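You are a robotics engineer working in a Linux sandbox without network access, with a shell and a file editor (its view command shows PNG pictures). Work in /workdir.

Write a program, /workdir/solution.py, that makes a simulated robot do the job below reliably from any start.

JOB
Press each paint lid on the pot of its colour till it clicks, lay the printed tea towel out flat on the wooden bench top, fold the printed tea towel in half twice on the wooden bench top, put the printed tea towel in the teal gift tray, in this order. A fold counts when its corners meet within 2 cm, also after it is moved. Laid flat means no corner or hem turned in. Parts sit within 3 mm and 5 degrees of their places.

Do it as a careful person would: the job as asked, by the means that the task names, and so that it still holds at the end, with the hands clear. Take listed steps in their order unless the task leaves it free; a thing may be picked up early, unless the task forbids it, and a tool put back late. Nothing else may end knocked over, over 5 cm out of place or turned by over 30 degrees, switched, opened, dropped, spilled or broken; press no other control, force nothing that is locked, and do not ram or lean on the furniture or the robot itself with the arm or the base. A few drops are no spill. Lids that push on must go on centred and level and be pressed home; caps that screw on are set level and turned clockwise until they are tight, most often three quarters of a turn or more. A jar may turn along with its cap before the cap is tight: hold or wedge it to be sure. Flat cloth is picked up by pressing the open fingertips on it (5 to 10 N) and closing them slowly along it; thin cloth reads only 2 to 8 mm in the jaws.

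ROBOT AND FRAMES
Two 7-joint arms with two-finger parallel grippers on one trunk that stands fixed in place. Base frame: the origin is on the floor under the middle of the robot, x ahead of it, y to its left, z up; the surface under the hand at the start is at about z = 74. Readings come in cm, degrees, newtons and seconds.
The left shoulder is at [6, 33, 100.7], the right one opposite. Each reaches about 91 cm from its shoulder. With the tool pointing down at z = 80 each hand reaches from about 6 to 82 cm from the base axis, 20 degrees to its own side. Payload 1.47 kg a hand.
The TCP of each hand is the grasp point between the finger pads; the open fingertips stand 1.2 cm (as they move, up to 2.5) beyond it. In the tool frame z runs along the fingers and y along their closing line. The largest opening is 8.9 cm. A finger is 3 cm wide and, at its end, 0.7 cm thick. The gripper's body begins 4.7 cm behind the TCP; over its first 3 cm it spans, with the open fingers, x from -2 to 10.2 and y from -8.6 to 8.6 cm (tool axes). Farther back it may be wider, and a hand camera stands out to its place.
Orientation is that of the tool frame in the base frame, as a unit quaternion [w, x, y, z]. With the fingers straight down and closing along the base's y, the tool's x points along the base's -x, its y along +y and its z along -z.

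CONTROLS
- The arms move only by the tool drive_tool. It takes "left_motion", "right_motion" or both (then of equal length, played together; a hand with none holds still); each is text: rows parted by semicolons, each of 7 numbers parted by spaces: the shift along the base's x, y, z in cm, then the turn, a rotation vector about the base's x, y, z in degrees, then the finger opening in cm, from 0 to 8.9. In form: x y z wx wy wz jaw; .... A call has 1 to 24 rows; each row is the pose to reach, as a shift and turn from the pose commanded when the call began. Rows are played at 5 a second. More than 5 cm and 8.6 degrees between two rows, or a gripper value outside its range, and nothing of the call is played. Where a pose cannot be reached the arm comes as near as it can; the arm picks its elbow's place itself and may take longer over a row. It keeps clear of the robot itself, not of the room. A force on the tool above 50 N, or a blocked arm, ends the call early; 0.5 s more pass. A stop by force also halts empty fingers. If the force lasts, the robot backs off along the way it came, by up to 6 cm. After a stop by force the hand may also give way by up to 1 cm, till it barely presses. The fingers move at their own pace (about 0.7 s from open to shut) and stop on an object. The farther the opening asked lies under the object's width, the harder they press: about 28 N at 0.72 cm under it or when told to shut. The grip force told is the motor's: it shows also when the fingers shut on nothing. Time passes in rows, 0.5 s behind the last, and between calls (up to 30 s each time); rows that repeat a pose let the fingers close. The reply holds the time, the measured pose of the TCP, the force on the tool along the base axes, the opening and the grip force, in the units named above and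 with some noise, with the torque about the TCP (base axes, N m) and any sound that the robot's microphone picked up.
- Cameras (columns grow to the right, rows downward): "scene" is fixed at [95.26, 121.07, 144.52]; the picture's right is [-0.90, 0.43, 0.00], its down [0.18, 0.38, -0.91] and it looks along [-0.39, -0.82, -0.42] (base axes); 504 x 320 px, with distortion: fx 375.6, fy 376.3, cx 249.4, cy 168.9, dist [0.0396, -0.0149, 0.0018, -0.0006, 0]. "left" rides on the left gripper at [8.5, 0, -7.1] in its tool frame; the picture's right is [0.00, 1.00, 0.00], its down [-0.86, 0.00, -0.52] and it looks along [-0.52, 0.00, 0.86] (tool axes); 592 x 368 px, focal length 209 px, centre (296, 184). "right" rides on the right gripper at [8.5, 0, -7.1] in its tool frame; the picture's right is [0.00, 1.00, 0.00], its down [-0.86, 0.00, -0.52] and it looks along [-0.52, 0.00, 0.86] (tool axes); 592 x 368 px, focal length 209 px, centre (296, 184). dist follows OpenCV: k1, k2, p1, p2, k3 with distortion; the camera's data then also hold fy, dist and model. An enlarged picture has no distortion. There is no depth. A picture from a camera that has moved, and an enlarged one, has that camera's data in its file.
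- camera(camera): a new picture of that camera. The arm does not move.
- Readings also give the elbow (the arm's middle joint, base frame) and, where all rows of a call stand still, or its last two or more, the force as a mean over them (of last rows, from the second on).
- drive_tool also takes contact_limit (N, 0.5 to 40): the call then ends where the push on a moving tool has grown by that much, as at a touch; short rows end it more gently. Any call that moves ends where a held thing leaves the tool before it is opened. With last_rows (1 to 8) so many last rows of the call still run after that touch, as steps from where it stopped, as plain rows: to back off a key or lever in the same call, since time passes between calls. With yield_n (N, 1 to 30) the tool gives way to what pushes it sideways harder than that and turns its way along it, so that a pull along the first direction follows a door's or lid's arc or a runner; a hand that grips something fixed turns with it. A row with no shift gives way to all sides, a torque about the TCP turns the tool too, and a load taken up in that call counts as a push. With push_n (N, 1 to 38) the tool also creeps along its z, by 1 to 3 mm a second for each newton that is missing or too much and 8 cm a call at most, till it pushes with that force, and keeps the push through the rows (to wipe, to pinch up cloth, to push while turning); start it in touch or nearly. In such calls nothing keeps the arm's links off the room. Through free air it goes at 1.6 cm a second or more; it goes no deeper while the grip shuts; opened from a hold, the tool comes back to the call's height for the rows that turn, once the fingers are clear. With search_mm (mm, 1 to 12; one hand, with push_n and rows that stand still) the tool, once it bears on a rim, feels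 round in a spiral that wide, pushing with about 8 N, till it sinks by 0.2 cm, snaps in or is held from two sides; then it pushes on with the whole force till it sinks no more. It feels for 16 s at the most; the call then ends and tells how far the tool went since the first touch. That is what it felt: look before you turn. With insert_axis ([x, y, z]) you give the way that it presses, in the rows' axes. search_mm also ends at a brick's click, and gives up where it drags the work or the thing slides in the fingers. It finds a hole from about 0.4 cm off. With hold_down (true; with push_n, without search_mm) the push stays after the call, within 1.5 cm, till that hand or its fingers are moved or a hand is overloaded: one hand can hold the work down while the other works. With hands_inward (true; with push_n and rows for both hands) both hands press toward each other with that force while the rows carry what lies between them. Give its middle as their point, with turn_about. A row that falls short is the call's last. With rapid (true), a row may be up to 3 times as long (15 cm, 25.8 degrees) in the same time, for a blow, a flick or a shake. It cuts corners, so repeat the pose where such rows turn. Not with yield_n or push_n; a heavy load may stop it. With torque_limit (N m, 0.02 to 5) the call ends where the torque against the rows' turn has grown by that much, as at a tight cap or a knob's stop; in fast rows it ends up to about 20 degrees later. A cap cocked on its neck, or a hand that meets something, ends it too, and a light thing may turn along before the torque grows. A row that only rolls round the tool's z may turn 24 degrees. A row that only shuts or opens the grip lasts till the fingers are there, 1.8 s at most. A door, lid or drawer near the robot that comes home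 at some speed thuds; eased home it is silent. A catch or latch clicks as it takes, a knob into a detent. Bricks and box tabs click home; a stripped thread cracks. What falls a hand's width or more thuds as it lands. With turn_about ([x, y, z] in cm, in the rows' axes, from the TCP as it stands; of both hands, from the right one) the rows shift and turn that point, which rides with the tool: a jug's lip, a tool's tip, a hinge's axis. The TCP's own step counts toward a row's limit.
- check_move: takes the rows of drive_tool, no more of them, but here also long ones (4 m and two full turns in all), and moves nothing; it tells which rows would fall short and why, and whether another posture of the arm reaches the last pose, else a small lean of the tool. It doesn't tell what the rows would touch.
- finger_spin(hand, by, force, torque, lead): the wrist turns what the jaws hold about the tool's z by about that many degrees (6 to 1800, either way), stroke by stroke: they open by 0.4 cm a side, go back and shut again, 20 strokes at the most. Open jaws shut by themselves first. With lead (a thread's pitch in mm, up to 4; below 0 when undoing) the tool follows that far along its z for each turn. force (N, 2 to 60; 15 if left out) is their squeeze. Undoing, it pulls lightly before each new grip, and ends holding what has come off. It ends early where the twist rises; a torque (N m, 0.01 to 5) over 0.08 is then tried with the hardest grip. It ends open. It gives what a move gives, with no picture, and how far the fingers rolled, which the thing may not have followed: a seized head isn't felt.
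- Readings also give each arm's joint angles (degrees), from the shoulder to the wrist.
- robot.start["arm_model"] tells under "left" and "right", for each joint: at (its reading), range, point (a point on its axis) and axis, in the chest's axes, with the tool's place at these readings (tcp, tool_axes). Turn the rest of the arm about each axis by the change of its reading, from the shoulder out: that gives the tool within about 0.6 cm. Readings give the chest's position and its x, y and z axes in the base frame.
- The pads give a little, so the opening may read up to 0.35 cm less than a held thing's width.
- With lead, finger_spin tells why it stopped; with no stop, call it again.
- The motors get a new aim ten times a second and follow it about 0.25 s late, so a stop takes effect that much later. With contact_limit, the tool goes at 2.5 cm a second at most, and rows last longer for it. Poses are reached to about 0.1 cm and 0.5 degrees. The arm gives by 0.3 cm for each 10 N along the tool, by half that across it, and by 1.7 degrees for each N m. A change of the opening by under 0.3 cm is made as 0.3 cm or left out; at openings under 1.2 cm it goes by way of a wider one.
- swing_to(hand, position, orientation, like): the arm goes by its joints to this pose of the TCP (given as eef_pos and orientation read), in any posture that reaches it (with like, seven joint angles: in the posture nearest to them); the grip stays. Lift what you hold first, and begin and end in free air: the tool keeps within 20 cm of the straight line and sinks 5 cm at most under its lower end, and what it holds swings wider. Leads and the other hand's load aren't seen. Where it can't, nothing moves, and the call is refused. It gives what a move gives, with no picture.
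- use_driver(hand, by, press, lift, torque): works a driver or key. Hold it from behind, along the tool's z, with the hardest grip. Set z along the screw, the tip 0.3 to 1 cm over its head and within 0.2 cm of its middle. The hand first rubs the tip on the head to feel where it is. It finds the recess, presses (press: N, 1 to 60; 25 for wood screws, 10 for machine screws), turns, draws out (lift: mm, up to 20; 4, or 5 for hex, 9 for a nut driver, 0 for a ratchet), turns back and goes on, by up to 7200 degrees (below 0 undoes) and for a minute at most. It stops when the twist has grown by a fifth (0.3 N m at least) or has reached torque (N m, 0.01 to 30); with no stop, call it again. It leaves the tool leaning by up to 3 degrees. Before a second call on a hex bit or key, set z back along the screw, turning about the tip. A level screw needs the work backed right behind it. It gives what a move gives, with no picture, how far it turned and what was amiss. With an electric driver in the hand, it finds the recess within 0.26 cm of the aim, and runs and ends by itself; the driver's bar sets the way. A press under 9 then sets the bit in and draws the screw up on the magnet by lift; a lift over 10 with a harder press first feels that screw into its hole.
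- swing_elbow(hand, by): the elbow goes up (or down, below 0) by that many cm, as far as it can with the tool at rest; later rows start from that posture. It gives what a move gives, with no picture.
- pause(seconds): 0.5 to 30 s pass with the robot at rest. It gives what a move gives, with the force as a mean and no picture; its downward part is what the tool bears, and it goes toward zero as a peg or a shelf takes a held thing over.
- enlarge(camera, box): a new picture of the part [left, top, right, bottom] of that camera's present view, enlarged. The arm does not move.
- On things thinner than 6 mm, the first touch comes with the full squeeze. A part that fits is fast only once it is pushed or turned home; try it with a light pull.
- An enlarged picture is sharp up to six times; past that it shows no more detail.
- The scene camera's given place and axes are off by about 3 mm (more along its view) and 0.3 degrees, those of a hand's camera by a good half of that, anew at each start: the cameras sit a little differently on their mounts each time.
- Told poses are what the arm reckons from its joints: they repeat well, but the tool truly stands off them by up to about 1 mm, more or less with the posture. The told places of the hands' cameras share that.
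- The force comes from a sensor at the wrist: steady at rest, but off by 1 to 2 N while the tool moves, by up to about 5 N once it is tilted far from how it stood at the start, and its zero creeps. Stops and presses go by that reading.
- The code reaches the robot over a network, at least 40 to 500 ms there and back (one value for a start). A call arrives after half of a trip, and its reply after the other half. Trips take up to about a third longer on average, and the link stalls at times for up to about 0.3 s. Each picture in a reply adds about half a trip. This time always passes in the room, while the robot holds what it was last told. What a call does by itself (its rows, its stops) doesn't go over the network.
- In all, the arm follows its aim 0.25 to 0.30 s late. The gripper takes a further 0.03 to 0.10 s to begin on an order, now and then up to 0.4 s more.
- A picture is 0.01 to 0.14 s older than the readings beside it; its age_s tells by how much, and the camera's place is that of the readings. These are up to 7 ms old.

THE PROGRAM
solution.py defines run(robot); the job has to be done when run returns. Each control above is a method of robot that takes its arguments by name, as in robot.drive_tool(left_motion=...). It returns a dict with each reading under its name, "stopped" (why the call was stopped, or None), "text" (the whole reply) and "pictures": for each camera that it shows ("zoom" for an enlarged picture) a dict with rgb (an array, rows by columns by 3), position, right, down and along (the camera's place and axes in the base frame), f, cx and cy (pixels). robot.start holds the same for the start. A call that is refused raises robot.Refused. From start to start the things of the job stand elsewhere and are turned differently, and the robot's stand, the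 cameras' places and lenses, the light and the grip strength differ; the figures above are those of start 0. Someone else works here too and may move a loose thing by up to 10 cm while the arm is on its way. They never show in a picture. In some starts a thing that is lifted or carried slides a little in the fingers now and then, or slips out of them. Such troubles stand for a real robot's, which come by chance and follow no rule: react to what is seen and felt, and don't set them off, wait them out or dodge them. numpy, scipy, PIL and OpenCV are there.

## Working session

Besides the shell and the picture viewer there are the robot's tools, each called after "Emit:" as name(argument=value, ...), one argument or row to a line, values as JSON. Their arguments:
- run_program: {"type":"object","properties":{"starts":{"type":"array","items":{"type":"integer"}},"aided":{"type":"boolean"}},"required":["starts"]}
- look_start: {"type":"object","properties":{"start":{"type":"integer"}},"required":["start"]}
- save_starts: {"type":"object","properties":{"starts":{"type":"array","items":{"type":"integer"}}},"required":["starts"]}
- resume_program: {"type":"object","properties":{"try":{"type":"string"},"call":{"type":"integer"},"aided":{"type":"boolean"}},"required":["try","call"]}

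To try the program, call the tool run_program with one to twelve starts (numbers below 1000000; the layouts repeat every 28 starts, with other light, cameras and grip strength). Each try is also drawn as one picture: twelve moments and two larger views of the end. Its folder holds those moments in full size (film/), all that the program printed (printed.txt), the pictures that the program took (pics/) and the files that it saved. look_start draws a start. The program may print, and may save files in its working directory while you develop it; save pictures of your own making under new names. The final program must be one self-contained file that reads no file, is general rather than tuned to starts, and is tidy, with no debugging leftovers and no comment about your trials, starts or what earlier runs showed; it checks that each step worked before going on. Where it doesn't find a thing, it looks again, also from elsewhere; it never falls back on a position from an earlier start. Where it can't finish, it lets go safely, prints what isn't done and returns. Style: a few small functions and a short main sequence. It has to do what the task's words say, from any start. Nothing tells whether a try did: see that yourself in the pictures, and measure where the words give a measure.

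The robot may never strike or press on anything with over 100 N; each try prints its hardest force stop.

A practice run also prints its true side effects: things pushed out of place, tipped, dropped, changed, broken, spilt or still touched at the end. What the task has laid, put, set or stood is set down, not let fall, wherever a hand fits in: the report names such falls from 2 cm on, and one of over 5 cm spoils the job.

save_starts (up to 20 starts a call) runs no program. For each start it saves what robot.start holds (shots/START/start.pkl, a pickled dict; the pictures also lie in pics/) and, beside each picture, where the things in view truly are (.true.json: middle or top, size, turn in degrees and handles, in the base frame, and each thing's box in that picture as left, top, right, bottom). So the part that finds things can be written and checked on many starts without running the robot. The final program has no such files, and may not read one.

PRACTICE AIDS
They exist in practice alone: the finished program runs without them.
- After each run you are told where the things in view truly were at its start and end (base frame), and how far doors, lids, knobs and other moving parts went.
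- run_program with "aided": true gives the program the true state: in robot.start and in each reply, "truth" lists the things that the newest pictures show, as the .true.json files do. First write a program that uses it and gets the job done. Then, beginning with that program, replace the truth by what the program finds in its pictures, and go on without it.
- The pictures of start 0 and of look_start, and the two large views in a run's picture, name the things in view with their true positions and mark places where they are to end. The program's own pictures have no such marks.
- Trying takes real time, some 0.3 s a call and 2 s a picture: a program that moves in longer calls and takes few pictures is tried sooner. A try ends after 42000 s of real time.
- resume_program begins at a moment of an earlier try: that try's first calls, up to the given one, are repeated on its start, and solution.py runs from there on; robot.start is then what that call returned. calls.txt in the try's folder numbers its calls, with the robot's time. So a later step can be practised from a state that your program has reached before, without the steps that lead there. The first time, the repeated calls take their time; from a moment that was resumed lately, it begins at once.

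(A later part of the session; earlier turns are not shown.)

```bash
cd /workdir; sed -n 1,330p src/cloth.py
```

```text
X, Y = np.eye(2)
FACING = {"left": 270.0, "right": 90.0}
CROSSWISE = {"left": 180.0, "right": 90.0}
IN_FILE = {"left": 270.0, "right": 270.0}
BITES, GAP, HEM, INSET, LAYER = (3.0, 3.4, 3.8), 1.2, 2.1, 1.5, 0.13
SPAN, LOOSE_INSET = SHORT - 2 * INSET, 2.5
PLEAT, RIDGE, HANG = 7.0, 20.4, 14.8
Bite = collections.namedtuple("Bite", "xy out yaw")


def right_of(v):
    return vec(v[1], -v[0])


def raised(p, by):
    return p + vec(0, 0, by, 0, 0, 0)


def level_reach(hand, p):
    """The pose, leaning as far as it takes to reach it, but so that both fingertips stay on one level."""
    way = toward(p[3]) * np.sign(toward(p[3]) @ (p[:2] - SHOULDER[hand][:2]))
    p = p.copy()
    for _ in range(15):
        if stretch(hand, p) > 63.8:
            p += vec(0, 0, 0.04, 0, *(2 * way))
    return reachable(hand, p, 64.2)


def abreast(middle, height, span, yaws=FACING, across=Y, reach=reachable):
    """Poses for both hands; across points from the right one to the left one."""
    return {h: reach(h, pose(middle + SIDE[h] * across * span / 2, TOP + height, yaws[h] + heading(across) - 90)) for h in HANDS}


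def leaning(lean):
    """A way to reach that starts from this lean."""
    def reach(hand, p):
        return level_reach(hand, p + vec(0, 0, 0, 0, *lean))
    return reach


def in_file(middle, height, way):
    """The left hand behind the right one, both leaning alike so that the wrists keep apart."""
    lean = abreast(middle, height, RIDGE, IN_FILE, way, level_reach)["left"][4:]
    return abreast(middle, height, RIDGE, IN_FILE, way, leaning(lean))


def over(hand, xy, height, yaw=180.0):
    return {hand: reachable(hand, pose(xy, TOP + height, yaw))}


def apart(bot):
    return norm(bot.pose("left")[:3] - bot.pose("right")[:3])


def carry(bot, *stations, **options):
    """Takes the hands through the stations and makes sure that they got there."""
    stopped = bot.follow({h: [s[h] for s in stations] for h in stations[0]}, **options)["stopped"]
    if stopped or any(norm(bot.pose(h)[:3] - p[:3]) > 2.5 for h, p in stations[-1].items()):
        raise Setback(stopped or "a hand fell short")


class Bench:
    """The bench's near edge, the tray, and the middle of the free lane to the right of it."""

    def __init__(self, bot):
        self.bot = bot
        for xy in ((48, 25), (40, 40), (55, 30), (45, 15)):
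            self.post = over("left", xy, 42)
            carry(bot, self.post, jaw=OPEN)
            pic = bot.look("left")
            if self.find_tray(pic):
                break
        else:
            raise Setback("the tray is not to be seen")
        self.lane = np.clip(0, self.tray[1] - 45, self.tray[1] - 39)
        scene = Scene(pic, TOP, ((10, self.lane - 5), (60, self.lane + 22)))
        self.edge = np.median(scene.xy[np.argmax(ndi.binary_opening(scene.wood, iterations=3) | scene.cloth, 0), 0, 0])
        self.area = vec(self.edge, self.lane - 27), vec(self.edge + 76, self.tray[1] + 24)

    def find_tray(self, *pics):
        """The tray is what shows teal both on the level of its rim and on that of its foot."""
        levels = [(Scene(pic, TOP), Scene(pic, TOP + TRAY_HEIGHT)) for pic in pics]
        teal = ndi.binary_opening(np.any([foot.teal & rim.teal for foot, rim in levels], 0), iterations=2)
        if not teal.any():
            return False
        middle, size, angle = cv2.minAreaRect(np.float32(levels[0][0].xy[largest(ndi.binary_dilation(teal, iterations=20), teal) & teal]))
        log("TRAYSEEN", vec(*middle), vec(*size), angle, TRUTH.get("towel tray", {}).get("top"), TRUTH.get("towel tray", {}).get("yaw"))
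        if abs(np.sort(size) - TRAY_SIZE).max() > 2.5:
            return False
        self.tray, self.tray_way = vec(*middle), toward(nearest_turn(angle + 90 * (size[1] > size[0]), 90, 180))
        return True

    def free(self, xy, margin):
        """Whether these places keep that far from the bench's edge and the tray's walls."""
        beyond_wall = (abs((xy - self.tray) @ np.array([right_of(self.tray_way), self.tray_way]).T) - TRAY_SIZE / 2).max(-1)
        return (abs(beyond_wall) > margin) & (xy > self.area[0] + margin - (2.5, 0)).all(-1)

    def has_room(self, bite, opening):
        middle, half = bite.xy + bite.out * opening / 2, toward(bite.yaw + 90) * (opening / 2 + 0.3)
        return self.free(np.linspace(middle - half, middle + half), 1.9).all()

    def see(self, hand, around=None, radius=9, height=0.2):
        if around is None:
            return Scene(self.bot.look(hand), TOP + height, self.area)
        return Scene(self.bot.look(hand), TOP + height, (np.maximum(around - radius, self.area[0]), around + radius), 0.1 if radius < 15 else 0.2)

    def overview(self):
        carry(self.bot, self.post | over("right", (self.edge + 27, self.lane - 6.5), 38, 90), jaw=OPEN)
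        self.find_tray(self.bot.look("left"))
        return self.see("right")

    def corners_below(self, guesses, side, across):
        """Each hand's close view of the near (side -1) or far corner under it, and the way from the right one to the left one."""
        seen = {h: self.see(h, xy, height=0.3).corner(side * right_of(across), SIDE[h] * across) for h, xy in guesses.items()}
        return seen, unit(seen["left"] - seen["right"])


def pinch(bot, bench, bites, opening, thickness, base=0.0, force=7):
    """One fingertip holds the cloth down at the bite; the other comes from farther out, that much lower, and ploughs it up."""
    def touching(bite, jaw):
        height = base + thickness * (1 - min(jaw, 3) / 6)
        return pose(bite.xy + bite.out * jaw / 2, TOP + 0.05 + height, bite.yaw, -bite.out * np.degrees(thickness / max(jaw, 3)))

    def at(h, jaw):
        hardest = max((raised(touching(bites[h], j), 2) for j in (0, 3, opening)), key=lambda p: stretch(h, p))
        return advance(touching(bites[h], jaw) + level_reach(h, hardest) - hardest, TIP - tip_length(jaw))

    if not all(bench.has_room(bite, opening) for bite in bites.values()):
        raise Setback("no room for the fingers")
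    carry(bot, *({h: reachable(h, raised(at(h, opening), z), 64.2) for h in bites} for z in (8, 3.5, 1.5)), jaw=opening)
    zero = {h: bot.force(h)[2] for h in bites}
    carry(bot, {h: at(h, opening) for h in bites}, step=0.4)
    for _ in range(4):
        press = {h: bot.force(h)[2] - zero[h] for h in bites}
        give = {h: vec(0, 0, np.clip((press[h] - force) / 33, -force / 30, 0.6)) for h in bites}
        if min(press.values()) > 1.5:
            break
        bot.play({h: [[*give[h], 0, 0, 0, opening]] for h in bites})
    log("PRESS", *press.values())
    if max(press.values()) > 35:
        raise Setback("the fingers stand on something")
    bot.play({h: [[*(tcp(at(h, jaw)) - tcp(at(h, opening)) + give[h]), *(rotation(at(h, jaw)) * rotation(at(h, opening)).inv()).as_rotvec(degrees=True), jaw]
                  for jaw in (*np.arange(opening, 1.3, -0.5), 0)] for h in bites})
    bot.follow({h: [level_reach(h, pose(b.xy, TOP + 2.7 + thickness, b.yaw))] for h, b in bites.items()}, step=1.5)
    return all(0.15 < bot.width(h) < 2.5 for h in bites)


def release(bot, out):
    """Opens outward, so that the hem between the fingers falls that way, and pats it flat with the inner finger."""
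    rows = {}
    for h in HANDS:
        way, back = rotation(bot.pose(h)).apply([[0, 1, 0], [0, 0, -1]])
        way, back = way * np.sign(way[:2] @ out), back if back[0] < 0 else vec(0, 0, 1)
        steps = (1.3, 0, 0), (2.3, 0, 0.5), (3.4, 0, 0.9), (3.4, 0, 0.9), (2.4, 1, 0.8), (1.4, 2, 0.2), (1.4, 2, 0), (1.4, 2, 1), (1.4, 2, 5.5)
        rows[h] = [[*(way * jaw / 2 + vec(*out, 0) * ahead + back * max(rise, -way[2] * jaw)), 0, 0, 0, jaw] for jaw, ahead, rise in steps]
    bot.play(rows)


def grip_spots(bench, scene, hand):
    points = scene.xy[ndi.distance_transform_edt(scene.cloth) * scene.cell > 2.6]
    return points[bench.free(points, 5.2) & (abs(norm(points - SHOULDER[hand][:2]) - 49) < 29) & (SIDE[hand] * (points[:, 1] - bench.lane) > -20)]


def take_anywhere(bot, bench, scene, hand, away_from):
    """Pinches the top layer as far from that point as the hand can."""
    spots = grip_spots(bench, scene, hand)
    if not len(spots):
        raise Setback("the towel is out of reach")
    spot = spots[np.argmax(norm(spots - away_from))]
    yaw = heading(spot - SHOULDER[hand][:2]) + 180
    if stretch(hand, pose(spot, TOP + 3)) < 63.8:
        yaw = nearest_turn(heading(spot - away_from) + 90, 180, 180)
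    for opening in (4.0, 5.5):
        if pinch(bot, bench, {hand: Bite(spot - toward(yaw + 90) * opening / 2, toward(yaw + 90), yaw)}, opening, 0, 0.3):
            return
    raise Setback("the fingers did not get the towel")


def take_corner(bot, bench, hand, corner, depth, yaw):
    bite = Bite(corner.xy + corner.short * INSET + corner.long * depth, -corner.long, nearest_turn(heading(corner.short), yaw, 180))
    held = bench.has_room(bite, depth + GAP) and pinch(bot, bench, {hand: bite}, depth + GAP, LAYER)
    zoom(bot, [hand], "corner")
    return held


def drop_end(bot, hand):
    carry(bot, over(hand, bot.pose(hand), 2.5, bot.pose(hand)[3]), step=3)
    bot.play({hand: [[0, 0, rise, 0, 0, 0, 3.5] for rise in (0, 3, 7)]})


def fetch(bot, bench):
    """The left hand brings the towel into the lane. Returns the right hand's view of it and where it was let go."""
    for offset in (8, -12, 24):
        carry(bot, over("left", bench.tray + (15, offset), 30, 270) | over("right", (bench.edge + 22, bench.lane - 32), 30, 90))
        scene = bench.see("left", height=2)
        if len(grip_spots(bench, scene, "left")):
            break
    take_anywhere(bot, bench, scene, "left", scene.points().mean(0) + (10, 10))
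    end = vec(bench.edge + 50, bench.lane + 22)
    carry(bot, over("left", bot.pose("left")[:2] - (4, 4), 36), over("left", (bench.edge + 5, bench.lane + 2), 46))
    carry(bot, over("left", end, 8), step=3.5)
    drop_end(bot, "left")
    carry(bot, bench.post | over("right", (bench.edge + 20, bench.lane + 3), 23, 90), jaw=OPEN)
    scene = bench.see("right")
    log("FETCHED", TW())
    return scene, end


def trail(bot, bench, scene, away_from):
    """The right hand drags the towel up over the bench's edge, so that a corner comes last. Returns how far it went."""
    start, end = vec(bench.edge - 5, min(bench.lane + 10, 0)), vec(bench.edge + 57, bench.lane - 13)
    take_anywhere(bot, bench, scene, "right", away_from)
    carry(bot, over("right", bot.pose("right"), 15), over("right", (bench.edge + 13, bench.lane), 50), over("right", start, 58))
    carry(bot, over("right", start, 44), over("right", (start + end) / 2, 20), over("right", end, 8), over("right", end - (17, 9), 17), step=4.2)
    bot.raise_elbow("right")
    return start, end


def take_tip(bot, bench, start, end):
    """The left hand takes the trailing corner, if that is far enough from the right one."""
    for depth in BITES:
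        carry(bot, over("left", start + (17, 0), 23, 270), jaw=OPEN)
        scene = bench.see("left", start + (17, -7), 22)
        if scene.area() < 10:
            return False
        tip = scene.farthest(start - end)
        inward = unit(scene.points()[norm(scene.points() - tip) < 8].mean(0) - tip)
        seen = [c for c in scene.corners() if norm(c.xy - tip) < 4]
        log("TIP", depth, norm(tip - end), [(np.round(c.xy, 1).tolist(), round(c.flaw, 2)) for c in scene.corners(1)], bot.width("right"), DIST(bot.pose("right")), DIST(vec(*tip, TOP)))
        if norm(tip - end) < 42:
            return False
        if take_corner(bot, bench, "left", seen[0] if seen else Corner(tip - right_of(inward) * INSET, inward, right_of(inward), 1), depth, 240):
            return True
    return False


def take_diagonal(bot, bench, scene):
    scene, end = (scene, scene.points().mean(0)) if len(grip_spots(bench, scene, "right")) else fetch(bot, bench)
    for _ in range(4):
        start, end = trail(bot, bench, scene, end)
        if take_tip(bot, bench, start, end):
            return
        carry(bot, bench.post | over("right", end - (10, 0), 6), jaw={"left": OPEN})
        drop_end(bot, "right")
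        scene = bench.overview()
    raise Setback("no two opposite corners found")


def take_ear(bot, bench):
    """Laid down by its diagonal the towel shows its other corners; the right hand changes to the one next to the left hand."""
    span, y, near = apart(bot), bench.lane - 3, max(bench.edge + 6, 29)
    carry(bot, abreast(vec(near + 22, y), 33, span, CROSSWISE))
    carry(bot, *(abreast(vec(near + x, y), z, span, CROSSWISE) for x, z in ((33, 32), (6, 7), (0, 4.5))), step=4)
    bot.play({"right": [[0, 0, rise, 0, 0, 0, 3.5] for rise in (0, 3, 7)]})
    hold = bot.pose("left")[:2]
    for depth in BITES:
        carry(bot, over("right", hold + (24, -19), 24, 90), jaw=OPEN)
        scene = bench.see("right", hold + (28, -12), 22)
        points = scene.points()
        ear = points[np.argmax(points @ toward(25) - 3 * (norm(points - hold) - SHORT).clip(0))]
        short = unit(hold - ear)
        log("EARS", ear, norm(hold - ear), [(np.round(c.xy, 1).tolist(), round(c.flaw, 2), round(heading(c.short) - heading(short))) for c in scene.corners(1)], DIST(bot.pose("left")), DIST(vec(*ear, TOP)))
        if norm(ear - hold) < 21:
            break
        seen = [c for c in scene.corners() if norm(c.xy - ear) < 6 and c.short @ short > 0.6]
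        if take_corner(bot, bench, "right", seen[0] if seen else Corner(ear, -right_of(short), short, 1), depth, 160):
            return
    raise Setback("the fingers did not get the corner")


def untwist(bot, bench):
    """Pulls the held edge taut. Returns the turn that it pulls the left hand to, and the span between the hands."""
    middle, span = vec(bench.edge + 14, bench.lane + 2), np.clip(apart(bot), 19, 26)
    carry(bot, abreast(middle, 27, span, CROSSWISE))
    slack, twist = bot.force("left")[1], bot.state["left_ft_torque"][2]
    while span < SPAN + 1 and slack - bot.force("left")[1] < 4:
        span += 2.5 if span < 27 else 1.2
        carry(bot, abreast(middle, 27, span, CROSSWISE))
    log("NOTE U%.1f/%.1f/%.2f" % (span, slack - bot.force("left")[1], bot.state["left_ft_torque"][2] - twist))
    bot.look("scene"); log("TAUT", TW())
    return FACING | {"left": 270 if bot.state["left_ft_torque"][2] > twist else 90}, min(span, SPAN)


def take_edge(bot, bench, scene, inset):
    """Lifts the near edge, that far from its two corners."""
    across = scene.axis(Y)
    ends = {h: scene.corner(-right_of(across), SIDE[h] * across) for h in HANDS}

    def bites(depth):
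        way = right_of(across)
        return {h: Bite(ends[h] - SIDE[h] * across * inset + way * depth, -way, FACING[h] + heading(way)) for h in HANDS}

    def above(depth, height):
        return {h: level_reach(h, pose(b.xy, TOP + height, b.yaw)) for h, b in bites(depth).items()}

    for depth in BITES:
        carry(bot, above(depth, 10), jaw=OPEN)
        ends, across = bench.corners_below(ends, -1, across)
        log("ENDS", depth, *ends.values(), TW())
        if across @ Y < 0.85 or norm(ends["left"] - ends["right"]) < 24:
            raise Setback("the edge is out of shape")
        held = pinch(bot, bench, bites(depth), depth + GAP, LAYER)
        zoom(bot, ["left"], "edge")
        log("HELD", held, *[bot.width(h) for h in HANDS], TW())
        if held:
            return
        carry(bot, above(depth - 0.6, 1.5), above(depth - 0.6, 0.4), step=1.5)
        release(bot, -right_of(across))
    raise Setback("the fingers did not get the whole edge")


def lay_edge(bot, middle, height, span, yaws, across, reach=level_reach):
    """Brings the held edge down there, moving away from the robot, and lets it go."""
    out = right_of(across)
    goal = abreast(middle - out * HEM, height + 0.25, span, yaws, across, reach)
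    carry(bot, *({h: p + vec(*(-back * out), rise, 0, 0, 0) for h, p in goal.items()} for back, rise in ((2, 3), (0, 1.2), (0, 0.4), (0, 0))), step=2.5)
    release(bot, out)


def comb_out(bot, bench, yaws, span):
    """Hangs the towel in front of the bench and draws it up over the edge, away from the robot."""
    start, end = vec(bench.edge - 5, bench.lane), vec(max(bench.edge + 4.5, 27) + LONG, bench.lane)
    end[1] += np.clip(2 * (norm(end + (-HEM, SPAN / 2) - SHOULDER["left"][:2]) - 81.5), 0, 8)
    carry(bot, abreast(start + (15, 2), 30, span - 1, {h: (bot.pose(h)[3] + yaws[h]) / 2 for h in HANDS}), abreast(start, LONG + 2, span, yaws))
    bot.look("scene"); log("HANG", TW())
    carry(bot, *(abreast(xy, z, span, yaws) for xy, z in ((start, LONG - 10), (start + (31, 0), 7), (end - (8, 0), 4))), step=3.8)
    lay_edge(bot, end, 0.6, span, yaws, Y, lambda h, p: reachable(h, p, 63.2))
```

```bash
cd /workdir; sed -n 330,700p src/cloth.py; cat src/e9.py; cat src/e16.py
```

```text
def flatten(bot, bench):
    for turn in range(8):
        scene = bench.overview()
        near = [c for c in scene.corners(0.6) if c.long[0] > 0.85 and abs(c.xy[1] - bench.lane + c.short[1] * SHORT / 2) < 10
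                and bench.has_room(Bite(c.xy + c.short * LOOSE_INSET, -c.long, 0), GAP + 0.3)]
        log("VIEW_flat", turn, scene.lies_flat(), len(near), scene.cloth.sum() * 0.04 / 1680, [(np.round(c.xy, 1).tolist(), round(c.flaw, 2)) for c in scene.corners(1)], TW())
        if turn and scene.lies_flat() or turn > 3 and len(near) == 2 and scene.area() > LONG * SHORT:
            return scene
        if len(near) == 2:
            take_edge(bot, bench, scene, LOOSE_INSET)
            comb_out(bot, bench, FACING, SHORT - 2 * LOOSE_INSET)
        else:
            take_diagonal(bot, bench, scene)
            take_ear(bot, bench)
            comb_out(bot, bench, *untwist(bot, bench))
    raise Setback("the towel does not lie flat")


def fold_along(bot, bench, scene):
    """Draws the towel closer by its near corners and turns them over onto the far ones. Returns where the corners lie."""
    middle, across = vec(max(bench.edge + 28, 55), np.clip(-16, bench.lane, bench.tray[1] - 34)), Y
    take_edge(bot, bench, scene, INSET)
    carry(bot, *(abreast(middle - X * back, height, SPAN) for back, height in ((36.2, 21), (22, 19.5), (8.4, 7))), step=3)
    corners, across = bench.corners_below({h: middle + SIDE[h] * Y * SHORT / 2 for h in HANDS}, 1, across)
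    log("TAILS", middle, *corners.values(), TW())
    if abs(norm(corners["left"] - corners["right"]) - SHORT) > 3:
        raise Setback("the lower half is out of shape")
    middle = (corners["left"] + corners["right"]) / 2
    lay_edge(bot, middle, 2 * LAYER + V["drop"], SPAN, FACING, across, lambda h, p: reachable(h, p - vec(0, 0, 0, 0, V["lean"], 0), 61.5))
    carry(bot, abreast(middle - right_of(across) * HEM, 10, SPAN, FACING, across), jaw=OPEN)
    after, _ = bench.corners_below(corners, 1, across)
    zoom(bot, HANDS, "laid")
    log("LAID", *after.values(), TW())
    return {h: (corners[h] + after[h]) / 2 for h in HANDS}


def take_ridge(bot, bench, corners):
    """Pinches both layers on the line that halves the towel: at the fold first, which raises a ridge, then at the open edge."""
    across = unit(corners["left"] - corners["right"])
    way, middle = right_of(across), (corners["left"] + corners["right"]) / 2
    above = in_file(middle - way * LONG / 4, 10, way)
    carry(bot, above, jaw=OPEN)
    spine = bench.see("right", middle - way * 20, 22, 0.3).middle_of(-way) + way * 1.8
    log("SPINE", spine, (middle - spine) @ across, TW())
    spine += across * (np.clip(0.75 * (middle - spine) @ across, -1.5, 1.5) + V["offset"])
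    if not pinch(bot, bench, {"right": Bite(spine, 0 * way, heading(way) + 180)}, PLEAT, 0, LAYER, 8):
        raise Setback("the fingers did not get the fold")
    carry(bot, {"right": pose(spine, TOP + V["ridge"], heading(way) + 180, above["right"][4:])})
    for inset, offset in ((2.2, V["offset"]), (2.2, V["offset"] + 0.6), (3.2, V["offset"])):
        bite = bench.see("left", middle - way * 4, 22, 0.3).middle_of(way) - way * inset + across * offset
        log("OPENEDGE", bite, (bite - middle) @ across, bot.width("right"), TW())
        if (bite - spine) @ way < 17:
            break
        pinch(bot, bench, {"left": Bite(bite, 0 * way, heading(way) + 180)}, PLEAT, 0, LAYER, 12)
        zoom(bot, ["left"], "ridge")
        log("RIDGE", bot.width("left"), TW())
        if 0.33 < bot.width("left") < 0.85:
            return (bite + spine) / 2, way
        carry(bot, {"left": raised(bot.pose("left"), -1.8)})
        bot.fingers(["left"], PLEAT)
        carry(bot, {"left": above["left"]}, jaw=OPEN)
    raise Setback("the fingers did not get both layers")


def draw_over(bot, rim, across, wall, floor, distance):
    """Hangs the folded towel before a rim that stands as high as wall, draws it over that and lets it go that far behind it."""
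    way, radius = right_of(across), HANG - 2.4
    path = [(-3, wall + HANG + 2.5), (-3, wall + radius), *(toward(a) * radius + (0, wall) for a in (90, 60, 30)),
            (distance - 1, floor + 4.2), (distance, floor + 3), (distance, floor + V["release"])]
    stations = [abreast(rim + way * ahead, height, RIDGE, IN_FILE, across, leaning(-20 * way)) for ahead, height in path]
    carry(bot, stations[0], step=3.5)
    bot.look("scene"); log("HUNG", TW())
    carry(bot, *stations[1:], step=2.5)
    bot.look("left"); log("DOWN", TW())
    bot.play({h: [[*(way * jaw / 2), rise, 0, 0, 0, jaw] for jaw, rise in ((1.4, 0), (2, 0.2), (2.8, 0.5), (2.8, 1.5), (2.8, 3), (2.8, 6))] for h in HANDS})


def fold_across(bot, bench, corners):
    """Lifts the towel by its middle line, so that the halves hang together, and lays it down on the bench."""
    middle, way = take_ridge(bot, bench, corners)
    start, rim = middle - 5 * way, vec(bench.edge, min(bench.lane + 6, bench.tray[1] - 33))
    carry(bot, in_file(start, HANG + 2.5, way), step=2.5)
    bot.look("scene"); log("UP", TW())
    carry(bot, *(abreast(start + (rim + 3 * X - start) * k * k, HANG + 2.5, RIDGE, IN_FILE, toward(90 * k + heading(way) * (1 - k))) for k in np.linspace(0.2, 1, 5)), step=3.5)
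    draw_over(bot, rim, Y, -1, 0, HANG + 4)


def put_in_tray(bot, bench, scene):
    across = scene.axis(Y)
    way = right_of(across)
    near, far = np.percentile(scene.points() @ way, (2, 98))
    middle = across * np.percentile(scene.points() @ across, (2, 98)).mean() + way * (near + 14)
    log("QUARTER", middle, far - near, heading(way))
    held = pinch(bot, bench, {h: Bite(middle + SIDE[h] * across * RIDGE / 2, way, IN_FILE[h] + heading(way)) for h in HANDS}, 5, 0.3, 0.15, 3)
    zoom(bot, HANDS, "spine")
    log("SPINEHELD", *[bot.width(h) for h in HANDS], TW())
    if not held:
        raise Setback("the fingers did not get the folded towel")
    carry(bot, *(abreast(middle - way * back, height, RIDGE, IN_FILE, across) for back, height in ((3, 9), (8, HANG), (9, HANG + 7))), step=3)
    rim = bench.tray - right_of(bench.tray_way) * TRAY_SIZE[0] / 2
    draw_over(bot, rim, bench.tray_way, TRAY_HEIGHT, 0.4, HANG + 2.4)


def let_go(bot, bench):
    """Lays down in the lane whatever the hands still hold, and lifts them clear."""
    def lift(hands):
        bot.follow({h: [reachable(h, raised(bot.pose(h), max(0, TOP + 14 - bot.pose(h)[2])) + vec(0, SIDE[h] * aside, 0, 0, 0, 0)) for aside in (0, 10)] for h in hands})

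    holding = [h for h in HANDS if bot.jaw[h] == 0 and bot.width(h) > 0.08]
    if holding and max(bot.pose(h)[2] for h in holding) > TOP + 8:
        middle = np.mean([bot.pose(h)[:2] for h in HANDS], 0)
        spread = {h: (bot.pose(h)[:2] - middle) * min(1, 45 / apart(bot)) for h in HANDS}
        bot.follow({h: [reachable(h, pose(vec(bench.edge + ahead, bench.lane + 3) + spread[h], TOP + height, bot.pose(h)[3]))
                        for ahead, height in ((16, 42), (36, 25), (36, 5))] for h in HANDS})
    bot.fingers(HANDS, 4)
    lift(HANDS)


def pack_towel(bot, bench, scene=None):
    scene = scene or flatten(bot, bench)
    fold_across(bot, bench, fold_along(bot, bench, scene))
    carry(bot, over("left", bot.pose("left")[:2] - (16, 0), 12, 270), jaw=OPEN)
    bot.look("left"); log("FOLDED", TW())
    carry(bot, bench.post | over("right", (bench.edge + 14, bench.lane + 6), 22), jaw=OPEN)
    bench.find_tray(bot.look("left"))
    put_in_tray(bot, bench, bench.see("right", height=0.6))
    carry(bot, over("left", bench.tray + (0, 2), 22, 270) | over("right", (bench.edge + 20, bench.lane - 5), 24), jaw=OPEN)
    bot.look("left"); log("END", TW())

STARTS = [57, 60, 63, 41, 76, 52, 81, 55, 30, 74, 23, 43]

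def main(robot):
    bot = Bot(Spy(robot))
    k = STARTS.index(START) if START in STARTS else 0
    V.update([dict(lean=30, drop=0.3), dict(lean=30, drop=1.2), dict(lean=0, drop=1.2)][k % 3], offset=[0, 0.3][k % 2])
    log("VARIANT", V)
    bench = Bench(bot)
    log("BENCH", bench.edge, bench.lane, TRUTH["wooden bench top"]["top"][0] - 40)
    paints = PaintSet(bot)
    if any(t["centre"][1] > bench.lane - 23 for n, t in TRUTH.items() if "paint lid" in n):
        paints.survey(COLOURS)
    for colour in [c for c, p in paints.lids.items() if p[1] > bench.lane - 23]:
        for yaw in (180, 180, 260):
            try:
                shut_pot(bot, paints, colour, yaw)
                break
            except Setback as trouble:
                log("SETBACK", colour, trouble)
                paints.lids.pop(colour, None)
    for _ in range(2):
        try:
            pack_towel(bot, bench)
            break
        except Setback as trouble:
            log("SETBACK", trouble, [f.name for f in _tb.extract_tb(trouble.__traceback__)][2:])
            let_go(bot, bench)


def run(robot):
    try:
        main(robot)
    except Exception:
        log(_tb.format_exc())


def run(robot):
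    try:
        bot = Bot(Spy(robot))
        bench = Bench(bot)
        V.update(lean=30, drop=0.3)
        pack_towel(bot, bench, bench.overview())
    except Exception:
        log(_tb.format_exc())
```

```bash
cd /workdir; sed -n '/^def pinch/,/^def grip_spots/p;/^def take_edge/,$p' src_013/cloth.py; head -20 src_013/cloth.py; sed -n '/^def release/,/^def /p' src_012/cloth.py; sed -n '/def covers/,/^$/p' src_013/clothsee.py
```

```text
def pinch(bot, bench, bites, opening, thickness):
    """One fingertip holds the cloth down at the bite; the other comes from farther out, that much lower, and ploughs it up."""
    def touching(bite, jaw):
        height = thickness * (1 - min(jaw, 3) / 6) or 0.3
        return pose(bite.xy + bite.out * jaw / 2, TOP + 0.05 + height, bite.yaw, -bite.out * np.degrees(thickness / max(jaw, 3)))

    def at(h, jaw):
        hardest = max((raised(touching(bites[h], j), 2) for j in (0, 3, opening)), key=lambda p: stretch(h, p))
        return advance(touching(bites[h], jaw) + level_reach(h, hardest) - hardest, TIP - tip_length(jaw))

    if not all(bench.has_room(bite, opening) for bite in bites.values()):
        raise Setback("no room for the fingers")
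    carry(bot, *({h: reachable(h, raised(at(h, opening), z), 64.2) for h in bites} for z in (8, 3.5, 1.5)), jaw=opening)
    zero = {h: bot.force(h)[2] for h in bites}
    carry(bot, {h: at(h, opening) for h in bites}, step=0.4)
    for _ in range(4):
        press = {h: bot.force(h)[2] - zero[h] for h in bites}
        give = {h: vec(0, 0, np.clip((press[h] - 7) / 33, -0.25, 0.6)) for h in bites}
        if min(press.values()) > 1.5:
            break
        bot.play({h: [[*give[h], 0, 0, 0, opening]] for h in bites})
    log("PRESS", press, [bot.state[h + "_ft_torque"] for h in bites])
    if thickness > 0.2:
        zoom(bot, bites, "open")
    bot.play({h: [[*(tcp(at(h, jaw)) - tcp(at(h, opening)) + give[h]), *(rotation(at(h, jaw)) * rotation(at(h, opening)).inv()).as_rotvec(degrees=True), jaw]
                  for jaw in (*np.arange(opening, 1.3, -0.5), 0)] for h in bites})
    bot.follow({h: [level_reach(h, pose(b.xy, TOP + 2.7 + thickness, b.yaw))] for h, b in bites.items()}, step=1.5)
    return all(0.15 < bot.width(h) < 2.5 for h in bites)


def release(bot, outs):
    """Opens outward, so that the hem between the fingers falls that way, and pats it flat with the inner finger."""
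    rows = {}
    for h, out in outs.items():
        way, back = rotation(bot.pose(h)).apply([[0, 1, 0], [0, 0, -1]])
        way *= np.sign(way[:2] @ out)
        steps = (1.3, 0, 0), (2.3, 0, 0.5), (3.4, 0, 0.9), (3.4, 0, 0.9), (2.4, 1, 0.8), (1.4, 2, 0.2), (1.4, 2, 0), (1.4, 2, 1), (1.4, 2, 5.5)
        rows[h] = [[*(way * jaw / 2 + vec(*out, 0) * ahead + back * rise), 0, 0, 0, jaw] for jaw, ahead, rise in steps]
    bot.play(rows)


def grip_spots(bench, scene, hand):
def take_edge(bot, bench, scene, edge):
    """Lifts all layers of that edge by its two ends. Returns how far apart the hands are."""
    across = scene.axis(edge.across)
    out = edge.side * right_of(across)
    ends = {h: scene.corner(out, SIDE[h] * across) for h in HANDS}

    def bites(depth):
        return {h: Bite(ends[h] - SIDE[h] * across * edge.insets[h] - out * depth, out, edge.yaws[h] + heading(across) - 90) for h in HANDS}

    def above(depth, height):
        return {h: level_reach(h, pose(b.xy, TOP + height, b.yaw)) for h, b in bites(depth).items()}

    for depth in BITES[edge.layers]:
        carry(bot, above(depth, 10), jaw=OPEN)
        ends = bench.corners_below(ends, out, across, edge.layers)
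        across = unit(ends["left"] - ends["right"])
        out = edge.side * right_of(across)
        log("ENDS", edge.layers, depth, *ends.values(), TW())
        if across @ edge.across < 0.85 or norm(ends["left"] - ends["right"]) < 21:
            raise Setback("the edge is out of shape")
        held = pinch(bot, bench, bites(depth), depth + GAP, LAYER * edge.layers * (TILT if edge.layers > 1 else 1))
        zoom(bot, HANDS, "up%d" % edge.layers)
        if held and edge.layers > 1:
            carry(bot, above(depth + 3, 7), step=2.5)
            held = not any(bench.see(h, b.xy, 12).covers(b.xy) for h, b in bites(1.8).items())
        log("HELD", edge.layers, held, *[bot.width(h) for h in HANDS], TW())
        if held:
            return (SHORT if edge.layers == 1 else norm(ends["left"] - ends["right"])) - sum(edge.insets.values())
        carry(bot, above(depth - 0.6, 1.5), above(depth - 0.6, 0.25 + LAYER * edge.layers), step=1.5)
        release(bot, dict.fromkeys(HANDS, out))
    raise Setback("the fingers did not get the whole edge")


def lay_edge(bot, middle, height, span, yaws, across, out, reach=level_reach):
    """Brings the held edge down there, moving outward, and lets it go."""
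    goal = abreast(middle - out * HEM, height + 0.25, span, yaws, across, reach)
    carry(bot, *({h: p + vec(*(-back * out), rise, 0, 0, 0) for h, p in goal.items()} for back, rise in ((2, 3), (0, 1.2), (0, 0.4), (0, 0))), step=2.5)
    release(bot, dict.fromkeys(HANDS, out))


def comb_out(bot, bench, yaws, span):
    """Hangs the towel in front of the bench and draws it up over the edge, away from the robot."""
    start, end = vec(bench.edge - 5, bench.lane), vec(max(bench.edge + 4.5, 27) + LONG, bench.lane)
    end[1] += np.clip(2 * (norm(end + (-HEM, SPAN / 2) - SHOULDER["left"][:2]) - 81.5), 0, 8)
    carry(bot, abreast(start + (15, 2), 30, span - 1, {h: (bot.pose(h)[3] + yaws[h]) / 2 for h in HANDS}), abreast(start, LONG + 2, span, yaws))
    bot.look("scene"); log("HANG", TW())
    carry(bot, *(abreast(xy, z, span, yaws) for xy, z in ((start, LONG - 10), (start + (31, 0), 7), (end - (8, 0), 4))), step=3.8)
    lay_edge(bot, end, 0.6, span, yaws, Y, X, lambda h, p: reachable(h, p, 63.2))


def flatten(bot, bench):
    for turn in range(8):
        scene = bench.overview()
        near = [c for c in scene.corners(0.6) if c.long[0] > 0.85 and abs(c.xy[1] - bench.lane + c.short[1] * SHORT / 2) < 10
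                and bench.has_room(Bite(c.xy + c.short * LOOSE_EDGE.insets["left"], -c.long, 0), GAP + 0.3)]
        log("VIEW_flat", turn, scene.lies_flat(), len(near), scene.cloth.sum() * 0.04 / 1680, [(np.round(c.xy, 1).tolist(), round(c.flaw, 2)) for c in scene.corners(1)], TW())
        if turn and len(near) == 2 and (scene.lies_flat() or GOOD_ENOUGH(turn)):
            return scene
        if len(near) == 2:
            comb_out(bot, bench, FACING, take_edge(bot, bench, scene, LOOSE_EDGE))
        else:
            take_diagonal(bot, bench, scene)
            take_ear(bot, bench)
            comb_out(bot, bench, *untwist(bot, bench))
    raise Setback("the towel does not lie flat")


def fold(bot, bench, scene, edge, place):
    """Draws the towel by the edge till the opposite one is at that place, and turns the edge over onto it."""
    across, way = edge.across, right_of(edge.across)
    span = take_edge(bot, bench, scene, edge)
    tails = {h: place + SIDE[h] * across * (span + sum(edge.insets.values())) / 2 for h in HANDS}
    high = edge.length / 2 - BITE

    def goal():
        return np.mean([tails[h] - SIDE[h] * across * edge.insets[h] for h in HANDS], 0)

    arc = (edge.length / 2 + 0.6 * high, high), (edge.length / 2 - 2, high - 1.5), (HEM + 6, 7)
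    carry(bot, *(abreast(goal() - way * back, height, span, edge.yaws, across) for back, height in arc), step=3)
    seen = bench.corners_below(tails, way, across, edge.layers)
    log("TAILS", edge.layers, *tails.values(), *seen.values(), span, TW())
    if abs(norm(seen["left"] - seen["right"]) - norm(tails["left"] - tails["right"])) > 4:
        raise Setback("the lower half is out of shape")
    tails, across = seen, unit(seen["left"] - seen["right"])
    lay_edge(bot, goal(), 2 * LAYER * edge.layers, span, edge.yaws, across, right_of(across))
    carry(bot, abreast(goal() - way * HEM, 10, span, edge.yaws, across), jaw=OPEN)
    after = bench.corners_below(tails, way, across, 2 * edge.layers)
    log("LAID", edge.layers, *after.values(), TW())
    scene = bench.overview()
    log("VIEW_fold", edge.layers, cv2.minAreaRect(np.float32(scene.points())), TW())
    return scene


def put_in_tray(bot, bench, scene):
    span = take_edge(bot, bench, scene, RIGHT_EDGE)
    left, right = (bot.pose(h)[:2] for h in HANDS)
    width, angle = SHORT / 2, heading(left - right)
    lift = (left + right) / 2 + toward(angle + 90) * 7

    def in_tray(ahead):
        return bench.tray + right_of(bench.tray_way) * (ahead - 0.6) + bench.tray_way * 0.5

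    turn = heading(bench.tray_way) - angle
    carry(bot, abreast(lift, width - 2, span, IN_FILE, toward(angle)),
          *(abreast(lift + (in_tray(-width / 2) - lift) * k, width + 4, span, IN_FILE, toward(angle + turn * min(1, 1.5 * k))) for k in np.linspace(0, 1, 10)), step=4)
    log("TRAYAGAIN", bench.find_tray(bot.look("left"), bot.look("right")), TW())
    bot.look("scene")
    carry(bot, *(abreast(in_tray(ahead), height, span, IN_FILE, bench.tray_way) for ahead, height in ((-width / 2, width + 3), (1 - width / 2, width - 2), (width / 2 - 6, 5))), step=2.5)
    lay_edge(bot, in_tray(width / 2), 0.4 + 4 * LAYER, span, IN_FILE, bench.tray_way, right_of(bench.tray_way))
    carry(bot, over("left", bench.tray + (0, 2), 24, 270) | over("right", (bench.edge + 15, bench.lane - 5), 24, 270), jaw=OPEN)
    scene = bench.see("left", height=1)
    log("VIEW_tray", cv2.minAreaRect(np.float32(scene.points())), TW())


def let_go(bot, bench):
    """Lays down in the lane whatever the hands still hold."""
    if any(bot.jaw[h] == 0 and bot.width(h) > 0.08 for h in HANDS):
        span = np.clip(apart(bot), 18, 30)
        bot.follow({h: [reachable(h, raised(bot.pose(h), max(0, TOP + 14 - bot.pose(h)[2])))] for h in HANDS})
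        for ahead, height in ((10, 40), (30, 4)):
            bot.follow({h: [p] for h, p in abreast(vec(bench.edge + ahead, bench.lane + 3), height, span).items()})
    bot.fingers(HANDS, 4)
    bot.follow({h: [reachable(h, raised(bot.pose(h), max(0, TOP + 14 - bot.pose(h)[2])))] for h in HANDS})


def fold_across(bot, bench, scene):
    middle = scene.points().mean(0)
    return fold(bot, bench, scene, LEFT_EDGE, vec(middle[0], max(middle[1] - SHORT / 2, min(-17, bench.tray[1] - 20 - SHORT / 2))))


def pack_towel(bot, bench):
    scene = flatten(bot, bench)
    scene = fold(bot, bench, scene, NEAR_EDGE, vec(max(bench.edge + 4, 32) + LONG / 2, bench.lane))
    scene = fold_across(bot, bench, scene)
    put_in_tray(bot, bench, scene)


X, Y = np.eye(2)
FACING = {"left": 270.0, "right": 90.0}
CROSSWISE = {"left": 180.0, "right": 90.0}
IN_FILE = {"left": 270.0, "right": 270.0}
BITE, GAP, HEM, INSET, LAYER = 3.0, 1.2, 2.4, 1.5, 0.13
SPAN = SHORT - 2 * INSET
Bite = collections.namedtuple("Bite", "xy out yaw")
Edge = collections.namedtuple("Edge", "across side yaws insets layers length")
NEAR_EDGE = Edge(Y, -1, FACING, {"left": INSET, "right": INSET}, 1, LONG)
LOOSE_EDGE = NEAR_EDGE._replace(insets={"left": 2.5, "right": 2.5})
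LEFT_EDGE = Edge(X, -1, IN_FILE, {"left": 1.8, "right": 4.0}, 2, SHORT)
RIGHT_EDGE = Edge(X, 1, IN_FILE, {"left": 2.0, "right": 4.0}, 4, SHORT / 2)
BITES = {1: (3.0, 3.4, 3.8), 2: (3.2, 4.0, 2.8), 4: (3.6, 4.6, 3.0)}
TILT = 1.0


def right_of(v):
    return vec(v[1], -v[0])
def release(bot, outs):
    """Opens outward only, so that the hem between the fingers falls flat, and lifts the hands."""
    rows = {}
    for h, out in outs.items():
        way, back = rotation(bot.pose(h)).apply([[0, 1, 0], [0, 0, -1]])
        way *= np.sign(way[:2] @ out)
        rows[h] = [[*(way * jaw / 2 + back * rise), 0, 0, 0, jaw] for jaw, rise in ((1.3, 0), (2, 0), (2.7, 0), (3.4, 0), (3.4, 0.2), (3.4, 2), (3.4, 6))]
    bot.play(rows)


def grip_spots(bench, scene, hand):
    def covers(self, xy):
        return self.cloth[norm(self.xy - xy) < 1].mean() > 0.5
```

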